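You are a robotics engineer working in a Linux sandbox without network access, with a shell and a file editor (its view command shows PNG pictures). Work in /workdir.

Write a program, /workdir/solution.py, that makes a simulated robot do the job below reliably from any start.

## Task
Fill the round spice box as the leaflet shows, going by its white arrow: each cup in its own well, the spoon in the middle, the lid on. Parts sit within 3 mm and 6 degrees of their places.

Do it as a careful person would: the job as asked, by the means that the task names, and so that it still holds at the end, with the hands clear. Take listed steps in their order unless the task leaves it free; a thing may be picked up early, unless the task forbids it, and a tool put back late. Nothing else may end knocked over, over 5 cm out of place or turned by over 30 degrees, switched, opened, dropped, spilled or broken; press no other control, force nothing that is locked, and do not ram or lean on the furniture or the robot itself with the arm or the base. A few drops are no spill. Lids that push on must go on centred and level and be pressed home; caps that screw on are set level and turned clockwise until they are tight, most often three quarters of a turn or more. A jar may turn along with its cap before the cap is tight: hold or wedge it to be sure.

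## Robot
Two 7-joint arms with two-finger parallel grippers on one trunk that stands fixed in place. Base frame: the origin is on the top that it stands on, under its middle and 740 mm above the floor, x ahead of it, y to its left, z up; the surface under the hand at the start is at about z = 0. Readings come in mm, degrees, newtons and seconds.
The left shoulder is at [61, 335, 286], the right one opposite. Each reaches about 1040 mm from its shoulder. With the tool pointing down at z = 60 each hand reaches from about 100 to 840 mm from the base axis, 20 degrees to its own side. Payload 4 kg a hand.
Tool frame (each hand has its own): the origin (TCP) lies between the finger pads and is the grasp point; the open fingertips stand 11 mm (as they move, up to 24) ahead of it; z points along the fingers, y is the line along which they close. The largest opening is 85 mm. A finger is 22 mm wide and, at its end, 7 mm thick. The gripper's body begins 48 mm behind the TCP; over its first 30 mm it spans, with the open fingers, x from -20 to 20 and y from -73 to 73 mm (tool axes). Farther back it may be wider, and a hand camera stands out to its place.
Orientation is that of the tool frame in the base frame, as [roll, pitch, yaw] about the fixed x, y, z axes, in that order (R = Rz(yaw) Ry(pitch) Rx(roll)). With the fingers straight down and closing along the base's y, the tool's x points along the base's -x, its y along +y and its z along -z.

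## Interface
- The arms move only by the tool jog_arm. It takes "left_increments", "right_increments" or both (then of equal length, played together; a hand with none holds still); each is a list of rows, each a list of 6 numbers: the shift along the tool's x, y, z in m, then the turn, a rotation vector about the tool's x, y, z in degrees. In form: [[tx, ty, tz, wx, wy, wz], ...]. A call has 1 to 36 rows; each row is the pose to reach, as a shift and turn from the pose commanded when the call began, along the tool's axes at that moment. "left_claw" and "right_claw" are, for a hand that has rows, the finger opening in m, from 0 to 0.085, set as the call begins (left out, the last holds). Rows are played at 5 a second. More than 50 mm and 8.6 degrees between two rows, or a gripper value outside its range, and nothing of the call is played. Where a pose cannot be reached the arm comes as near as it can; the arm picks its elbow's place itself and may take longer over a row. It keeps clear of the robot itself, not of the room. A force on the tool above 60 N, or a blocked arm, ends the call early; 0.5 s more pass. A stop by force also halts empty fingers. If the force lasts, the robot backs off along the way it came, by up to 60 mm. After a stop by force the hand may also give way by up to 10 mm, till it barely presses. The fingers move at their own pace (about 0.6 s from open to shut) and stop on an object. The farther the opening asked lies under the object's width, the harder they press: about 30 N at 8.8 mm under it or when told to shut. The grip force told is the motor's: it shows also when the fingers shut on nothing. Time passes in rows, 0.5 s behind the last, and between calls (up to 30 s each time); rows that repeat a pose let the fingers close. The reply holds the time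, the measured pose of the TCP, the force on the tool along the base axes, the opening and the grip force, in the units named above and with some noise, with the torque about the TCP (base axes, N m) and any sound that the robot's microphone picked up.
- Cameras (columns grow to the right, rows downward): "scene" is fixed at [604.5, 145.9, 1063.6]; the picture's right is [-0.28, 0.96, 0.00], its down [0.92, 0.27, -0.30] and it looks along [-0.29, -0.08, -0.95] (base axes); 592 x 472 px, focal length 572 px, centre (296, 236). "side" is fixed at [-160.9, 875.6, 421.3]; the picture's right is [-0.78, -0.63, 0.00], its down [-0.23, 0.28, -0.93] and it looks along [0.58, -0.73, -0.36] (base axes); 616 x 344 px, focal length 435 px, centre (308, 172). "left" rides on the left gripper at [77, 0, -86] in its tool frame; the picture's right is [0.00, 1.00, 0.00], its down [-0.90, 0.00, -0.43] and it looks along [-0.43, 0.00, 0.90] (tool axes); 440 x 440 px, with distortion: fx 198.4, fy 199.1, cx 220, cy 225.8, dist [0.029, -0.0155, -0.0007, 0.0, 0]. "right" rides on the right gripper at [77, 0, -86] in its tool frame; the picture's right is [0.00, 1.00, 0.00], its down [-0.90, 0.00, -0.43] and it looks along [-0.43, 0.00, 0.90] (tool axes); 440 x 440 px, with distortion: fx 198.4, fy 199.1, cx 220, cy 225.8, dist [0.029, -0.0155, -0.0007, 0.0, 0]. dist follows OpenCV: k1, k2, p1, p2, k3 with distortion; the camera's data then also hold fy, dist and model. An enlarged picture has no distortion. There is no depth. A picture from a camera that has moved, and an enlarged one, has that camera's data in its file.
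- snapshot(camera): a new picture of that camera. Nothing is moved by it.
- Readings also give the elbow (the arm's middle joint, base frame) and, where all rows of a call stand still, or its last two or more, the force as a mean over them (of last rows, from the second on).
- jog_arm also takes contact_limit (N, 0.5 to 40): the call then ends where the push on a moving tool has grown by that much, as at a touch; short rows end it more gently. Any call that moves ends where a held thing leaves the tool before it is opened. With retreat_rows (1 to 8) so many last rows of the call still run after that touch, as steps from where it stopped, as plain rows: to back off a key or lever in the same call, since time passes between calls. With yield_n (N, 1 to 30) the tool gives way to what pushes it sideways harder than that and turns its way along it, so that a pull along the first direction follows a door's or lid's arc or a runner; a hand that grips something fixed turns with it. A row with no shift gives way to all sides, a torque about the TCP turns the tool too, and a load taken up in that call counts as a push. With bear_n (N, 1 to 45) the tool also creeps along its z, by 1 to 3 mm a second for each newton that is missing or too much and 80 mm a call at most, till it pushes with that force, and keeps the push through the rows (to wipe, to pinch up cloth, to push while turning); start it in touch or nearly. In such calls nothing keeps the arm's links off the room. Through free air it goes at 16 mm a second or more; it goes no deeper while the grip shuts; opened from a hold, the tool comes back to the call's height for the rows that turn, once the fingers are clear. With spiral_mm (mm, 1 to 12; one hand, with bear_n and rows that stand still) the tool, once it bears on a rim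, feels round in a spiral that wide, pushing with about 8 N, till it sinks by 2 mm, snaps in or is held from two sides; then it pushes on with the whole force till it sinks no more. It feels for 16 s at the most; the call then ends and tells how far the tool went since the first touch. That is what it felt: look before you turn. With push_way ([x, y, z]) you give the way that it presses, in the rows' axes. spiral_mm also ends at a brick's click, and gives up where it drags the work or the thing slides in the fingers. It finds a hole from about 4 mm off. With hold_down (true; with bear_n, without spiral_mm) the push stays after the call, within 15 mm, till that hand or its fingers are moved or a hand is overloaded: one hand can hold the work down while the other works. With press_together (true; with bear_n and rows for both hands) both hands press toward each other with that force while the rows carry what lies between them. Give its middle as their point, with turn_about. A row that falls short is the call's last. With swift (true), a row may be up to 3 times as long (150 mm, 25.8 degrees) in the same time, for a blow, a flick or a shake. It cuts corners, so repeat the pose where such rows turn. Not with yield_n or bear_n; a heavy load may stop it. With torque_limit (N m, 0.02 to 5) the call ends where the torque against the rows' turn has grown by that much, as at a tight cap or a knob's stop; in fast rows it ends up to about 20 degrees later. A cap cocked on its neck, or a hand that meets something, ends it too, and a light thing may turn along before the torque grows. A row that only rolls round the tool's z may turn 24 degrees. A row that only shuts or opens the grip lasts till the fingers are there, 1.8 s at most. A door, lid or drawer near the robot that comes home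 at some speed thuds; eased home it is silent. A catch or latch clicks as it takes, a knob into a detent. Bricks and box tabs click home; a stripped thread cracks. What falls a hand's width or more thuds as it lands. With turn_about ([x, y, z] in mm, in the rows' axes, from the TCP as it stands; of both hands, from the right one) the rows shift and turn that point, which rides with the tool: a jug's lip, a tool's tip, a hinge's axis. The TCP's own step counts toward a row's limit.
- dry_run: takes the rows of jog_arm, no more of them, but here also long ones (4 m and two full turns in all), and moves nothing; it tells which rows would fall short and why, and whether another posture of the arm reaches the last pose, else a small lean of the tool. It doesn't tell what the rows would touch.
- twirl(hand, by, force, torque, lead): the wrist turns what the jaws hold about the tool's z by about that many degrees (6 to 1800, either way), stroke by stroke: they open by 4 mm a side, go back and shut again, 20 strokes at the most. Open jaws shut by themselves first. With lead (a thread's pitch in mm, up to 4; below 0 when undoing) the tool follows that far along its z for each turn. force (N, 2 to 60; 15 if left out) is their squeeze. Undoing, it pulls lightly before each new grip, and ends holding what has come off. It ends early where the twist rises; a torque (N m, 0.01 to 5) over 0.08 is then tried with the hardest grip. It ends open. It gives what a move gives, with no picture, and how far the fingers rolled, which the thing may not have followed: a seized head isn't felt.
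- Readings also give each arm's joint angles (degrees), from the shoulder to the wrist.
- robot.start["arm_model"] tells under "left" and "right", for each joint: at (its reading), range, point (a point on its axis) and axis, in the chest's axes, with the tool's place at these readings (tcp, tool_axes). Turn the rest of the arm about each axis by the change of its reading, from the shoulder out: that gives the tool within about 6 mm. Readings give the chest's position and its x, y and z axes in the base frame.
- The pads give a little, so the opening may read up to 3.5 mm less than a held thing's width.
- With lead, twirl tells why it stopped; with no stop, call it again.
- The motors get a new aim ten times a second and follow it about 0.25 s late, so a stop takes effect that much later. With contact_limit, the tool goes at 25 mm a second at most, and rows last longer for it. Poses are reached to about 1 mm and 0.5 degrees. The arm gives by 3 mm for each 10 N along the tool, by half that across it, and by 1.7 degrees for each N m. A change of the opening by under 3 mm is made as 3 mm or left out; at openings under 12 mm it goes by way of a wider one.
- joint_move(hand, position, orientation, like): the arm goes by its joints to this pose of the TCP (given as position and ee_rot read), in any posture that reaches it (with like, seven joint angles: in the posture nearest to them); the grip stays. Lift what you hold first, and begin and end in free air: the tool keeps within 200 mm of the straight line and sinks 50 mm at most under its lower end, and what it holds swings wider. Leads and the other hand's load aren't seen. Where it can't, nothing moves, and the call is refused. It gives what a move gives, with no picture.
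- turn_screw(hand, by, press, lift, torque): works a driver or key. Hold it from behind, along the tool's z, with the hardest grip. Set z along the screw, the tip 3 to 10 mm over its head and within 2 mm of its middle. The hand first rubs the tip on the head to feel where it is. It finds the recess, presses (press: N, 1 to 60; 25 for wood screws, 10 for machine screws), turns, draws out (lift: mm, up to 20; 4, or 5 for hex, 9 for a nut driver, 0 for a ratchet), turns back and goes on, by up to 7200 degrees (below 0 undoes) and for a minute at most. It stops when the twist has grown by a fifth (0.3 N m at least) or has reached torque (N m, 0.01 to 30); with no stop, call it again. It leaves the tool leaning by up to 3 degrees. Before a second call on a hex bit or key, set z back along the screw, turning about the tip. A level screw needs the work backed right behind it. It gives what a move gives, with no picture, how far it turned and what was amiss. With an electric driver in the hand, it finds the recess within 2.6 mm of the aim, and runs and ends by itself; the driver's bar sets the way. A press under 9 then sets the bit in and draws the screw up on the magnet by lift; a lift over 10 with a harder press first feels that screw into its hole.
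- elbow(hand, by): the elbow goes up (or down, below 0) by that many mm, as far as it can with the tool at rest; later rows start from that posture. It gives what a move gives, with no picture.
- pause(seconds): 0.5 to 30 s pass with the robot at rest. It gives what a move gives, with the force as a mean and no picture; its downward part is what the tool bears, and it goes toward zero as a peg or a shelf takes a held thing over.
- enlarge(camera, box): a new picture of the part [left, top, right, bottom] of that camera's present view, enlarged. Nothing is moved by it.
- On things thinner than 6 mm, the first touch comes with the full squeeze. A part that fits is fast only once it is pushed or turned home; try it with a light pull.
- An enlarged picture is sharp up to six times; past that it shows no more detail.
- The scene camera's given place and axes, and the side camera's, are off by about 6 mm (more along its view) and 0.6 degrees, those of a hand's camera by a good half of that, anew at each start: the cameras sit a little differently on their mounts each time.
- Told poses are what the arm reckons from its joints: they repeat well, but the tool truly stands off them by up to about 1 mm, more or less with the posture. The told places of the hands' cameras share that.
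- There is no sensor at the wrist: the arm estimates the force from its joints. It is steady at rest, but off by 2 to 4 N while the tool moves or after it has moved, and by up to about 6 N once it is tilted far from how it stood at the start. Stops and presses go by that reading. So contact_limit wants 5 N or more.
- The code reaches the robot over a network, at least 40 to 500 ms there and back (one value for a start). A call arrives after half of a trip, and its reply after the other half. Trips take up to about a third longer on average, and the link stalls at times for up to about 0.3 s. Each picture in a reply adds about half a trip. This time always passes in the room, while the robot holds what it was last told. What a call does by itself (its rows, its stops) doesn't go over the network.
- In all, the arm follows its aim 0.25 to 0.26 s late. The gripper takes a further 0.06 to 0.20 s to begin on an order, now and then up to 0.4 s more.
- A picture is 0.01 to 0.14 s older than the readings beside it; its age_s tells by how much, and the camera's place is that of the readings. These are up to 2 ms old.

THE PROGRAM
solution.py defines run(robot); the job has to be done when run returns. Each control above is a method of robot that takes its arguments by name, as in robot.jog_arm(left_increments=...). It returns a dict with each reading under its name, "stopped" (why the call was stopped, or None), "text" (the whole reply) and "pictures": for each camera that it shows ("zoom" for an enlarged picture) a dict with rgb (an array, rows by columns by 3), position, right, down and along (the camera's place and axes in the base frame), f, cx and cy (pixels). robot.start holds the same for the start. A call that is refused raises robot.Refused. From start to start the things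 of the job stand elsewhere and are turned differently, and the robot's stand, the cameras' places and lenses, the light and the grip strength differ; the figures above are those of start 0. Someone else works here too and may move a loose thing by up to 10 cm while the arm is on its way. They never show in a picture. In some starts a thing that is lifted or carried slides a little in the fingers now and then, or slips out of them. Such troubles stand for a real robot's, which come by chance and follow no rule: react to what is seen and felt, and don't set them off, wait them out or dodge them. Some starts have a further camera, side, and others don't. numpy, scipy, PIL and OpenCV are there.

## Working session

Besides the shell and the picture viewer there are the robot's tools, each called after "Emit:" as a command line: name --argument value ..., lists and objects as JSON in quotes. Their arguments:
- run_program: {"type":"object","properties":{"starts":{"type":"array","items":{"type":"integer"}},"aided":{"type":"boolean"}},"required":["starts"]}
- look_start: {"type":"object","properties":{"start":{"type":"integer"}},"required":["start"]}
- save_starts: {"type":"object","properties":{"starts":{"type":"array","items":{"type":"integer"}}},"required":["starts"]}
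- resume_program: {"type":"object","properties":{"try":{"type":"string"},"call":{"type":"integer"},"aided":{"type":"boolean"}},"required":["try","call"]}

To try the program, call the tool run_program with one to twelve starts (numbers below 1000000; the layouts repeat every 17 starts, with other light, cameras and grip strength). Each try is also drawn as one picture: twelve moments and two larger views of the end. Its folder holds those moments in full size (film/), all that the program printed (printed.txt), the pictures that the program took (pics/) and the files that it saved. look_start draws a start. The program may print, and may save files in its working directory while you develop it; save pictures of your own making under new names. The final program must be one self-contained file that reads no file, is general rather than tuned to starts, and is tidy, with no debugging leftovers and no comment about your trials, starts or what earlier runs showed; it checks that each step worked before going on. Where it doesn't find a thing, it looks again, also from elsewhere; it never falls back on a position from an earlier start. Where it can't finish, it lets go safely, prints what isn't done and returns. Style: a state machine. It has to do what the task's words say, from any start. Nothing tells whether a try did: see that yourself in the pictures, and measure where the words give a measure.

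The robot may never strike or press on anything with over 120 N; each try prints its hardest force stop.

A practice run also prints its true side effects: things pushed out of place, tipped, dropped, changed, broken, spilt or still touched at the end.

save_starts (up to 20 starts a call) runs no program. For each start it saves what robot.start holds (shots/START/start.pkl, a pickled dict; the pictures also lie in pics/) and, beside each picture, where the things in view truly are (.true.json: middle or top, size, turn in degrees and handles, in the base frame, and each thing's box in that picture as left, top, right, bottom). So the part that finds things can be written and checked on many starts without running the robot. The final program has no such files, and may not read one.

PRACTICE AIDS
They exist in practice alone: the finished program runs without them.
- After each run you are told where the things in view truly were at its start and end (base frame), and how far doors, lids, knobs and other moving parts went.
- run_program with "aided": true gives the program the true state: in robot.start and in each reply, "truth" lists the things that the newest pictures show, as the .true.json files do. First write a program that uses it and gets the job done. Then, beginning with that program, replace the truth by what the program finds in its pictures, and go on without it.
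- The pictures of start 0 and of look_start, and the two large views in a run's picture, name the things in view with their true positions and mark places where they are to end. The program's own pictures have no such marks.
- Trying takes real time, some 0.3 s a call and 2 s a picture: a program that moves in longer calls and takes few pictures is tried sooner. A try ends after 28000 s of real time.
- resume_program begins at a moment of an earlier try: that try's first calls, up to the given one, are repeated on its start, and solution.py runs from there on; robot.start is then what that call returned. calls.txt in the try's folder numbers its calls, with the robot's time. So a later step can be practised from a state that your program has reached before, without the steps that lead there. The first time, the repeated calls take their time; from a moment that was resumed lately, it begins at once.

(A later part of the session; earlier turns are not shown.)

Emit:
run_program --starts '[310,309,317,318,319,320,321,322,323,324]' --aided true

```text
start 310: the program ran to its end; ended at 479 s after 274 calls; force stops 0; side effects: none; picture: runs/024_start310/film.png
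truly, at the start (base frame, mm): spice box middle [372.0, -49.0, 10.0], turned -95.0 degrees; turmeric cup middle [138.0, 134.0, 16.0], turned -60.0 degrees; clove cup middle [470.0, 304.0, 20.0], turned -90.0 degrees; rose petal cup middle [164.0, 254.0, 16.0], turned -98.0 degrees; cardamom cup middle [405.0, 304.0, 20.0], turned -94.0 degrees; chilli cup middle [470.0, 222.0, 20.0], turned -90.0 degrees; rock sugar cup middle [312.0, 195.0, 20.0], turned -103.0 degrees; cinnamon cup middle [388.0, 140.0, 20.0], turned -90.0 degrees; dried peel cup middle [470.0, 140.0, 20.0], turned -90.0 degrees; spice spoon middle [388.0, 222.0, 18.0], turned -90.0 degrees; clear lid middle [371.0, -311.0, 31.0], turned -95.0 degrees; cup tray middle [388.0, 222.0, 7.0], turned -90.0 degrees; spice box leaflet middle [620.0, -48.0, 133.0], turned -90.0 degrees; napkin middle [315.0, 443.0, 20.0], its own corners [[324.0, 457.0, 1.0], [218.0, 387.0, 3.0], [215.0, 483.0, 8.0], [319.0, 418.0, 54.0]], 19% lying open; letter i tile middle [536.0, 417.0, -159.0], turned -90.0 degrees; letter p tile middle [536.0, 469.0, -159.0], turned -90.0 degrees
truly, at the end (base frame, mm): spice box middle [372.0, -49.0, 10.0], turned -95.0 degrees; turmeric cup middle [395.0, -123.0, 24.0], turned 46.0 degrees; clove cup middle [441.0, -85.0, 24.0], turned -103.0 degrees; rose petal cup middle [446.0, -25.0, 24.0], turned -105.0 degrees; cardamom cup middle [408.0, 21.0, 24.0], turned -123.0 degrees; chilli cup middle [347.0, 25.0, 24.0], turned -88.0 degrees; rock sugar cup middle [302.0, -13.0, 24.0], turned -150.0 degrees; cinnamon cup middle [297.0, -72.0, 24.0], turned -92.0 degrees; dried peel cup middle [336.0, -118.0, 24.0], turned -130.0 degrees; spice spoon middle [372.0, -48.0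, 22.0], turned -95.0 degrees; clear lid middle [371.0, -48.0, 43.0], turned -53.0 degrees; napkin middle [315.0, 443.0, 20.0], its own corners [[324.0, 457.0, 1.0], [218.0, 387.0, 3.0], [215.0, 483.0, 8.0], [319.0, 418.0, 54.0]], 19% lying open; cup tray middle [388.0, 222.0, 7.0], turned -90.0 degrees
rose petal: stopped in row 6 (left hand): the held thing left the tool; the commanded pose is now the measured one
clove: stopped in row 8 (left hand): the held thing left the tool; the commanded pose is now the measured one
rock sugar: stopped in row 5 (left hand): the held thing left the tool; the commanded pose is now the measured one
The box is filled and its lid is on.

start 309: the program ran to its end; ended at 521 s after 238 calls; force stops 0; side effects: none; picture: runs/024_start309/film.png
truly, at the start (base frame, mm): spice box middle [356.0, -60.0, 10.0], turned -90.0 degrees; turmeric cup middle [294.0, 140.0, 20.0], turned -113.0 degrees; clove cup middle [470.0, 304.0, 20.0], turned -90.0 degrees; rose petal cup middle [171.0, 363.0, 16.0], turned 0.0 degrees; cardamom cup middle [356.0, 310.0, 20.0], turned 162.0 degrees; chilli cup middle [442.0, 238.0, 20.0], turned 76.0 degrees; rock sugar cup middle [306.0, 222.0, 20.0], turned -90.0 degrees; cinnamon cup middle [388.0, 140.0, 20.0], turned -90.0 degrees; dried peel cup middle [470.0, 140.0, 20.0], turned -90.0 degrees; spice spoon middle [388.0, 222.0, 18.0], turned -90.0 degrees; clear lid middle [390.0, -309.0, 31.0], turned -92.0 degrees; napkin middle [315.0, 443.0, 20.0], its own corners [[324.0, 457.0, 1.0], [218.0, 387.0, 3.0], [215.0, 483.0, 8.0], [319.0, 418.0, 54.0]], 19% lying open; spice box leaflet middle [634.0, -24.0, 133.0], turned -90.0 degrees; cup tray middle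 [388.0, 222.0, 7.0], turned -90.0 degrees; letter tray middle [598.0, 417.0, -168.0], turned -90.0 degrees
truly, at the end (base frame, mm): spice box middle [356.0, -60.0, 10.0], turned -90.0 degrees; turmeric cup middle [386.0, -132.0, 24.0], turned -125.0 degrees; clove cup middle [428.0, -90.0, 24.0], turned -93.0 degrees; rose petal cup middle [427.0, -30.0, 24.0], turned -3.0 degrees; cardamom cup middle [386.0, 13.0, 24.0], turned 124.0 degrees; chilli cup middle [325.0, 12.0, 24.0], turned 80.0 degrees; rock sugar cup middle [284.0, -30.0, 24.0], turned -98.0 degrees; cinnamon cup middle [284.0, -90.0, 24.0], turned -174.0 degrees; dried peel cup middle [327.0, -132.0, 24.0], turned -130.0 degrees; spice spoon middle [356.0, -59.0, 22.0], turned -90.0 degrees; clear lid middle [356.0, -60.0, 43.0], turned -44.0 degrees; napkin middle [315.0, 443.0, 20.0], its own corners [[324.0, 457.0, 1.0], [218.0, 387.0, 3.0], [215.0, 483.0, 8.0], [319.0, 418.0, 54.0]], 19% lying open; cup tray middle [388.0, 222.0, 7.0], turned -90.0 degrees
The box is filled and its lid is on.

start 317: the program ran to its end; ended at 580 s after 243 calls; force stops 0; side effects: none; picture: runs/024_start317/film.png
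truly, at the start (base frame, mm): spice box middle [358.0, 58.0, 10.0], turned -86.0 degrees; turmeric cup middle [306.0, 240.0, 20.0], turned -90.0 degrees; clove cup middle [470.0, 404.0, 20.0], turned -90.0 degrees; rose petal cup middle [128.0, 455.0, 16.0], turned 115.0 degrees; cardamom cup middle [388.0, 404.0, 20.0], turned -90.0 degrees; chilli cup middle [470.0, 322.0, 20.0], turned -90.0 degrees; rock sugar cup middle [306.0, 372.0, 20.0], turned 176.0 degrees; cinnamon cup middle [388.0, 240.0, 20.0], turned -90.0 degrees; dried peel cup middle [470.0, 240.0, 20.0], turned -90.0 degrees; spice spoon middle [388.0, 322.0, 18.0], turned -90.0 degrees; clear lid middle [379.0, -212.0, 31.0], turned -81.0 degrees; napkin middle [315.0, 543.0, 20.0], its own corners [[324.0, 557.0, 1.0], [218.0, 487.0, 3.0], [215.0, 583.0, 8.0], [319.0, 518.0, 54.0]], 19% lying open; spice box leaflet middle [621.0, 36.0, 133.0], turned -90.0 degrees; cup tray middle [388.0, 322.0, 7.0], turned -90.0 degrees; letter p tile middle [536.0, 569.0, -159.0], turned -90.0 degrees; letter h tile middle [598.0, 569.0, -159.0], turned -90.0 degrees
truly, at the end (base frame, mm): spice box middle [358.0, 58.0, 10.0], turned -86.0 degrees; turmeric cup middle [393.0, -12.0, 24.0], turned -82.0 degrees; clove cup middle [433.0, 34.0, 24.0], turned -136.0 degrees; rose petal cup middle [428.0, 93.0, 24.0], turned 36.0 degrees; cardamom cup middle [382.0, 133.0, 24.0], turned -136.0 degrees; chilli cup middle [323.0, 128.0, 24.0], turned -106.0 degrees; rock sugar cup middle [284.0, 82.0, 24.0], turned 106.0 degrees; cinnamon cup middle [288.0, 23.0, 24.0], turned -174.0 degrees; dried peel cup middle [333.0, -16.0, 24.0], turned -130.0 degrees; spice spoon middle [359.0, 59.0, 22.0],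 turned -87.0 degrees; clear lid middle [358.0, 59.0, 43.0], turned -55.0 degrees; napkin middle [315.0, 543.0, 20.0], its own corners [[324.0, 557.0, 1.0], [218.0, 487.0, 3.0], [215.0, 583.0, 8.0], [319.0, 518.0, 54.0]], 19% lying open; cup tray middle [388.0, 322.0, 7.0], turned -90.0 degrees
The box is filled and its lid is on.

start 318: the program ran to its end; ended at 439 s after 250 calls; force stops 0; side effects: none; picture: runs/024_start318/film.png
truly, at the start (base frame, mm): spice box middle [374.0, -51.0, 10.0], turned -86.0 degrees; turmeric cup middle [212.0, 179.0, 16.0], turned -154.0 degrees; clove cup middle [470.0, 304.0, 20.0], turned -90.0 degrees; rose petal cup middle [306.0, 304.0, 20.0], turned -90.0 degrees; cardamom cup middle [388.0, 304.0, 20.0], turned -90.0 degrees; chilli cup middle [485.0, 209.0, 20.0], turned -161.0 degrees; rock sugar cup middle [174.0, 258.0, 16.0], turned -160.0 degrees; cinnamon cup middle [388.0, 140.0, 20.0], turned -90.0 degrees; dried peel cup middle [470.0, 140.0, 20.0], turned -90.0 degrees; spice spoon middle [388.0, 222.0, 18.0], turned -90.0 degrees; clear lid middle [394.0, -314.0, 31.0], turned -92.0 degrees; spice box leaflet middle [627.0, -60.0, 133.0], turned -89.0 degrees; cup tray middle [388.0, 222.0, 7.0], turned -90.0 degrees; napkin middle [315.0, 443.0, 20.0], its own corners [[324.0, 457.0, 1.0], [218.0, 387.0, 3.0], [215.0, 483.0, 8.0], [319.0, 418.0, 54.0]], 19% lying open
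truly, at the end (base frame, mm): spice box middle [374.0, -51.0, 10.0], turned -86.0 degrees; turmeric cup middle [410.0, -121.0, 24.0], turned -66.0 degrees; clove cup middle [449.0, -75.0, 24.0], turned -96.0 degrees; rose petal cup middle [444.0, -16.0, 24.0], turned -113.0 degrees; cardamom cup middle [398.0, 22.0, 24.0], turned -124.0 degrees; chilli cup middle [339.0, 18.0, 24.0], turned -157.0 degrees; rock sugar cup middle [300.0, -28.0, 24.0], turned 153.0 degrees; cinnamon cup middle [305.0, -87.0, 24.0], turned -175.0 degrees; dried peel cup middle [350.0, -126.0, 24.0], turned -122.0 degrees; spice spoon middle [375.0, -52.0, 22.0], turned -86.0 degrees; clear lid middle [374.0, -52.0, 43.0], turned -41.0 degrees; napkin middle [315.0, 443.0, 20.0], its own corners [[324.0, 457.0, 1.0], [218.0, 387.0, 3.0], [215.0, 483.0, 8.0], [319.0, 418.0, 54.0]], 19% lying open; cup tray middle [388.0, 222.0, 7.0], turned -90.0 degrees
dried peel: it has been moved
The box is filled and its lid is on.

start 319: the program ran to its end; ended at 459 s after 255 calls; force stops 0; side effects: none; picture: runs/024_start319/film.png
truly, at the start (base frame, mm): spice box middle [318.0, -2.0, 10.0], turned -89.0 degrees; turmeric cup middle [256.0, 190.0, 20.0], turned -90.0 degrees; clove cup middle [420.0, 354.0, 20.0], turned -90.0 degrees; rose petal cup middle [256.0, 354.0, 20.0], turned -90.0 degrees; cardamom cup middle [338.0, 354.0, 20.0], turned -90.0 degrees; chilli cup middle [395.0, 287.0, 20.0], turned 105.0 degrees; rock sugar cup middle [269.0, 282.0, 20.0], turned 148.0 degrees; cinnamon cup middle [338.0, 190.0, 20.0], turned -90.0 degrees; dried peel cup middle [420.0, 190.0, 20.0], turned -90.0 degrees; spice spoon middle [338.0, 272.0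, 18.0], turned -90.0 degrees; clear lid middle [319.0, -257.0, 31.0], turned -90.0 degrees; spice box leaflet middle [570.0, 2.0, 133.0], turned -90.0 degrees; napkin middle [265.0, 493.0, 20.0], its own corners [[274.0, 507.0, 1.0], [168.0, 437.0, 3.0], [165.0, 533.0, 8.0], [269.0, 468.0, 54.0]], 19% lying open; cup tray middle [338.0, 272.0, 7.0], turned -90.0 degrees
truly, at the end (base frame, mm): spice box middle [318.0, -2.0, 10.0], turned -89.0 degrees; turmeric cup middle [350.0, -74.0, 24.0], turned -24.0 degrees; clove cup middle [391.0, -32.0, 24.0], turned -96.0 degrees; rose petal cup middle [391.0, 28.0, 24.0], turned -136.0 degrees; cardamom cup middle [348.0, 70.0, 24.0], turned -138.0 degrees; chilli cup middle [288.0, 69.0, 24.0], turned 108.0 degrees; rock sugar cup middle [246.0, 26.0, 24.0], turned 86.0 degrees; cinnamon cup middle [247.0, -33.0, 24.0], turned -174.0 degrees; dried peel cup middle [290.0, -75.0, 24.0], turned -120.0 degrees; spice spoon middle [319.0, -2.0, 22.0], turned -90.0 degrees; clear lid middle [319.0, -2.0, 43.0], turned -85.0 degrees; napkin middle [265.0, 493.0, 20.0], its own corners [[274.0, 507.0, 1.0], [168.0, 437.0, 3.0], [165.0, 533.0, 8.0], [269.0, 468.0, 54.0]], 19% lying open; cup tray middle [338.0, 272.0, 7.0], turned -90.0 degrees
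lid: it has been moved
lid: it is not where it was seen
The box is filled and its lid is on.

start 320: the program ran to its end; ended at 492 s after 264 calls; force stops 0; side effects: none; picture: runs/024_start320/film.png
truly, at the start (base frame, mm): spice box middle [383.0, -155.0, 10.0], turned -88.0 degrees; turmeric cup middle [306.0, 40.0, 20.0], turned -90.0 degrees; clove cup middle [470.0, 204.0, 20.0], turned -90.0 degrees; rose petal cup middle [168.0, 263.0, 16.0], turned -67.0 degrees; cardamom cup middle [407.0, 202.0, 20.0], turned -84.0 degrees; chilli cup middle [449.0, 128.0, 20.0], turned 24.0 degrees; rock sugar cup middle [85.0, 231.0, 16.0], turned 44.0 degrees; cinnamon cup middle [388.0, 40.0, 20.0], turned -90.0 degrees; dried peel cup middle [470.0, 40.0, 20.0], turned -90.0 degrees; spice spoon middle [388.0, 122.0, 18.0], turned -90.0 degrees; clear lid middle [371.0, -410.0, 31.0], turned -92.0 degrees; spice box leaflet middle [620.0, -148.0, 133.0], turned -90.0 degrees; cup tray middle [388.0, 122.0, 7.0], turned -90.0 degrees; napkin middle [315.0, 343.0, 20.0], its own corners [[324.0, 357.0, 1.0], [218.0, 287.0, 3.0], [215.0, 383.0, 8.0], [319.0, 318.0, 54.0]], 19% lying open
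truly, at the end (base frame, mm): spice box middle [384.0, -156.0, 10.0], turned -88.0 degrees; turmeric cup middle [416.0, -227.0, 24.0], turned 180.0 degrees; clove cup middle [456.0, -183.0, 24.0], turned -106.0 degrees; rose petal cup middle [455.0, -124.0, 24.0], turned 113.0 degrees; cardamom cup middle [411.0, -83.0, 24.0], turned -116.0 degrees; chilli cup middle [351.0, -85.0, 24.0], turned 29.0 degrees; rock sugar cup middle [311.0, -129.0, 24.0], turned -165.0 degrees; cinnamon cup middle [312.0, -188.0, 24.0], turned -90.0 degrees; dried peel cup middle [356.0, -229.0, 24.0], turned -75.0 degrees; spice spoon middle [384.0, -154.0, 22.0], turned -88.0 degrees; clear lid middle [385.0, -156.0, 43.0], turned -45.0 degrees; napkin middle [315.0, 343.0, 20.0], its own corners [[324.0, 357.0, 1.0], [218.0, 287.0, 3.0], [215.0, 383.0, 8.0], [319.0, 318.0, 54.0]], 19% lying open; cup tray middle [388.0, 122.0, 7.0], turned -90.0 degrees
cardamom: it did not go all the way down
rose petal: it did not go all the way down
The box is filled and its lid is on.

start 321: the program ran to its end; ended at 499 s after 250 calls; force stops 0; side effects: none; picture: runs/024_start321/film.png
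truly, at the start (base frame, mm): spice box middle [355.0, -65.0, 10.0], turned -93.0 degrees; turmeric cup middle [212.0, 98.0, 16.0], turned -99.0 degrees; clove cup middle [474.0, 317.0, 20.0], turned 13.0 degrees; rose petal cup middle [302.0, 292.0, 20.0], turned -160.0 degrees; cardamom cup middle [388.0, 304.0, 20.0], turned -90.0 degrees; chilli cup middle [441.0, 240.0, 20.0], turned -89.0 degrees; rock sugar cup middle [176.0, 271.0, 16.0], turned 146.0 degrees; cinnamon cup middle [388.0, 140.0, 20.0], turned -90.0 degrees; dried peel cup middle [470.0, 140.0, 20.0], turned -90.0 degrees; spice spoon middle [388.0, 222.0, 18.0], turned -90.0 degrees; clear lid middle [388.0, -318.0, 31.0], turned -90.0 degrees; spice box leaflet middle [620.0, -48.0, 133.0], turned -90.0 degrees; cup tray middle [388.0, 222.0, 7.0], turned -90.0 degrees; napkin middle [315.0, 443.0, 20.0], its own corners [[324.0, 457.0, 1.0], [218.0, 387.0, 3.0], [215.0, 483.0, 8.0], [319.0, 418.0, 54.0]], 19% lying open
truly, at the end (base frame, mm): spice box middle [355.0, -65.0, 10.0], turned -93.0 degrees; turmeric cup middle [381.0, -138.0, 24.0], turned -99.0 degrees; clove cup middle [426.0, -99.0, 24.0], turned 7.0 degrees; rose petal cup middle [429.0, -39.0, 24.0], turned -176.0 degrees; cardamom cup middle [389.0, 6.0, 24.0], turned -130.0 degrees; chilli cup middle [329.0, 8.0, 24.0], turned -85.0 degrees; rock sugar cup middle [285.0, -32.0, 24.0], turned 104.0 degrees; cinnamon cup middle [282.0, -91.0, 24.0], turned 174.0 degrees; dried peel cup middle [323.0, -136.0, 24.0], turned -130.0 degrees; spice spoon middle [355.0, -65.0, 22.0], turned -93.0 degrees; clear lid middle [354.0, -65.0, 43.0], turned -39.0 degrees; napkin middle [315.0, 443.0, 20.0], its own corners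 [[324.0, 457.0, 1.0], [218.0, 387.0, 3.0], [215.0, 483.0, 8.0], [319.0, 418.0, 54.0]], 19% lying open; cup tray middle [388.0, 222.0, 7.0], turned -90.0 degrees
chilli: it has been moved
The box is filled and its lid is on.

start 322: the program ran to its end; ended at 472 s after 248 calls; force stops 0; side effects: none; picture: runs/024_start322/film.png
truly, at the start (base frame, mm): spice box middle [351.0, -74.0, 10.0], turned -91.0 degrees; turmeric cup middle [306.0, 140.0, 20.0], turned -90.0 degrees; clove cup middle [470.0, 304.0, 20.0], turned -90.0 degrees; rose petal cup middle [179.0, 395.0, 16.0], turned 9.0 degrees; cardamom cup middle [348.0, 310.0, 20.0], turned -117.0 degrees; chilli cup middle [466.0, 233.0, 20.0], turned -171.0 degrees; rock sugar cup middle [306.0, 222.0, 20.0], turned -90.0 degrees; cinnamon cup middle [388.0, 140.0, 20.0], turned -90.0 degrees; dried peel cup middle [470.0, 140.0, 20.0], turned -90.0 degrees; spice spoon middle [388.0, 222.0, 18.0], turned -90.0 degrees; clear lid middle [388.0, -318.0, 31.0], turned -90.0 degrees; cup tray middle [388.0, 222.0, 7.0], turned -90.0 degrees; napkin middle [315.0, 443.0, 20.0], its own corners [[324.0, 457.0, 1.0], [218.0, 387.0, 3.0], [215.0, 483.0, 8.0], [319.0, 418.0, 54.0]], 19% lying open; spice box leaflet middle [620.0, -48.0, 133.0], turned -90.0 degrees
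truly, at the end (base frame, mm): spice box middle [351.0, -74.0, 10.0], turned -91.0 degrees; turmeric cup middle [380.0, -147.0, 24.0], turned -102.0 degrees; clove cup middle [423.0, -105.0, 24.0], turned -126.0 degrees; rose petal cup middle [424.0, -46.0, 24.0], turned -63.0 degrees; cardamom cup middle [381.0, -2.0, 24.0], turned -155.0 degrees; chilli cup middle [322.0, -2.0, 24.0], turned 104.0 degrees; rock sugar cup middle [279.0, -44.0, 24.0], turned -99.0 degrees; cinnamon cup middle [278.0, -103.0, 24.0], turned -174.0 degrees; dried peel cup middle [320.0, -146.0, 24.0], turned -130.0 degrees; spice spoon middle [350.0, -74.0, 22.0], turned -91.0 degrees; clear lid middle [351.0, -73.0, 43.0], turned -44.0 degrees; napkin middle [315.0, 443.0, 20.0], its own corners [[324.0, 457.0, 1.0], [218.0, 387.0, 3.0], [215.0, 483.0, 8.0], [319.0, 418.0, 54.0]], 19% lying open; cup tray middle [388.0, 222.0, 7.0], turned -90.0 degrees
The box is filled and its lid is on.

start 323: the program ran to its end; ended at 480 s after 252 calls; force stops 0; side effects: none; picture: runs/024_start323/film.png
truly, at the start (base frame, mm): spice box middle [373.0, 42.0, 10.0], turned -86.0 degrees; turmeric cup middle [195.0, 197.0, 16.0], turned 13.0 degrees; clove cup middle [485.0, 387.0, 20.0], turned 96.0 degrees; rose petal cup middle [142.0, 451.0, 16.0], turned 94.0 degrees; cardamom cup middle [388.0, 404.0, 20.0], turned -90.0 degrees; chilli cup middle [470.0, 322.0, 20.0], turned -90.0 degrees; rock sugar cup middle [306.0, 360.0, 20.0], turned -74.0 degrees; cinnamon cup middle [388.0, 240.0, 20.0], turned -90.0 degrees; dried peel cup middle [478.0, 256.0, 20.0], turned -104.0 degrees; spice spoon middle [388.0, 322.0, 18.0], turned -90.0 degrees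; clear lid middle [388.0, -218.0, 31.0], turned -90.0 degrees; napkin middle [315.0, 543.0, 20.0], its own corners [[324.0, 557.0, 1.0], [218.0, 487.0, 3.0], [215.0, 583.0, 8.0], [319.0, 518.0, 54.0]], 19% lying open; cup tray middle [388.0, 322.0, 7.0], turned -90.0 degrees; spice box leaflet middle [631.0, 76.0, 133.0], turned -89.0 degrees
truly, at the end (base frame, mm): spice box middle [373.0, 42.0, 10.0], turned -86.0 degrees; turmeric cup middle [408.0, -27.0, 24.0], turned 99.0 degrees; clove cup middle [447.0, 17.0, 24.0], turned 79.0 degrees; rose petal cup middle [443.0, 77.0, 24.0], turned -7.0 degrees; cardamom cup middle [397.0, 117.0, 24.0], turned -138.0 degrees; chilli cup middle [337.0, 112.0, 24.0], turned -176.0 degrees; rock sugar cup middle [299.0, 66.0, 24.0], turned -152.0 degrees; cinnamon cup middle [303.0, 8.0, 24.0], turned -174.0 degrees; dried peel cup middle [348.0, -32.0, 24.0], turned -76.0 degrees; spice spoon middle [374.0, 42.0, 22.0], turned -85.0 degrees; clear lid middle [372.0, 42.0, 43.0], turned -55.0 degrees; napkin middle [315.0, 543.0, 20.0], its own corners [[324.0, 557.0, 1.0], [218.0, 487.0, 3.0], [215.0, 583.0, 8.0], [319.0, 518.0, 54.0]], 19% lying open; cup tray middle [388.0, 322.0, 7.0], turned -90.0 degrees
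rock sugar: it is not where it was seen
The box is filled and its lid is on.

start 324: the program ran to its end; ended at 479 s after 248 calls; force stops 0; side effects: none; picture: runs/024_start324/film.png
truly, at the start (base frame, mm): spice box middle [365.0, 45.0, 10.0], turned -90.0 degrees; turmeric cup middle [306.0, 240.0, 20.0], turned -90.0 degrees; clove cup middle [470.0, 404.0, 20.0], turned -90.0 degrees; rose petal cup middle [207.0, 388.0, 16.0], turned -82.0 degrees; cardamom cup middle [388.0, 404.0, 20.0], turned -90.0 degrees; chilli cup middle [470.0, 322.0, 20.0], turned -90.0 degrees; rock sugar cup middle [333.0, 336.0, 20.0], turned 75.0 degrees; cinnamon cup middle [388.0, 240.0, 20.0], turned -90.0 degrees; dried peel cup middle [470.0, 240.0, 20.0], turned -90.0 degrees; spice spoon middle [388.0, 322.0, 18.0], turned -90.0 degrees; clear lid middle [376.0, -209.0, 31.0], turned -93.0 degrees; spice box leaflet middle [620.0, 52.0, 133.0], turned -90.0 degrees; napkin middle [315.0, 543.0, 20.0], its own corners [[324.0, 557.0, 1.0], [218.0, 487.0, 3.0], [215.0, 583.0, 8.0], [319.0, 518.0, 54.0]], 19% lying open; cup tray middle [388.0, 322.0, 7.0], turned -90.0 degrees
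truly, at the end (base frame, mm): spice box middle [365.0, 45.0, 10.0], turned -89.0 degrees; turmeric cup middle [395.0, -26.0, 24.0], turned -82.0 degrees; clove cup middle [436.0, 16.0, 24.0], turned -86.0 degrees; rose petal cup middle [437.0, 76.0, 24.0], turned -125.0 degrees; cardamom cup middle [393.0, 117.0, 24.0], turned -170.0 degrees; chilli cup middle [334.0, 117.0, 24.0], turned -106.0 degrees; rock sugar cup middle [292.0, 73.0, 24.0], turned 3.0 degrees; cinnamon cup middle [293.0, 14.0, 24.0], turned -174.0 degrees; dried peel cup middle [336.0, -27.0, 24.0], turned -140.0 degrees; spice spoon middle [365.0, 45.0, 22.0], turned -88.0 degrees; clear lid middle [364.0, 46.0, 43.0], turned -67.0 degrees; napkin middle [315.0, 543.0, 20.0], its own corners [[324.0, 557.0, 1.0], [218.0, 487.0, 3.0], [215.0, 583.0, 8.0], [319.0, 518.0, 54.0]], 19% lying open; cup tray middle [388.0, 322.0, 7.0], turned -90.0 degrees
The box is filled and its lid is on.
```

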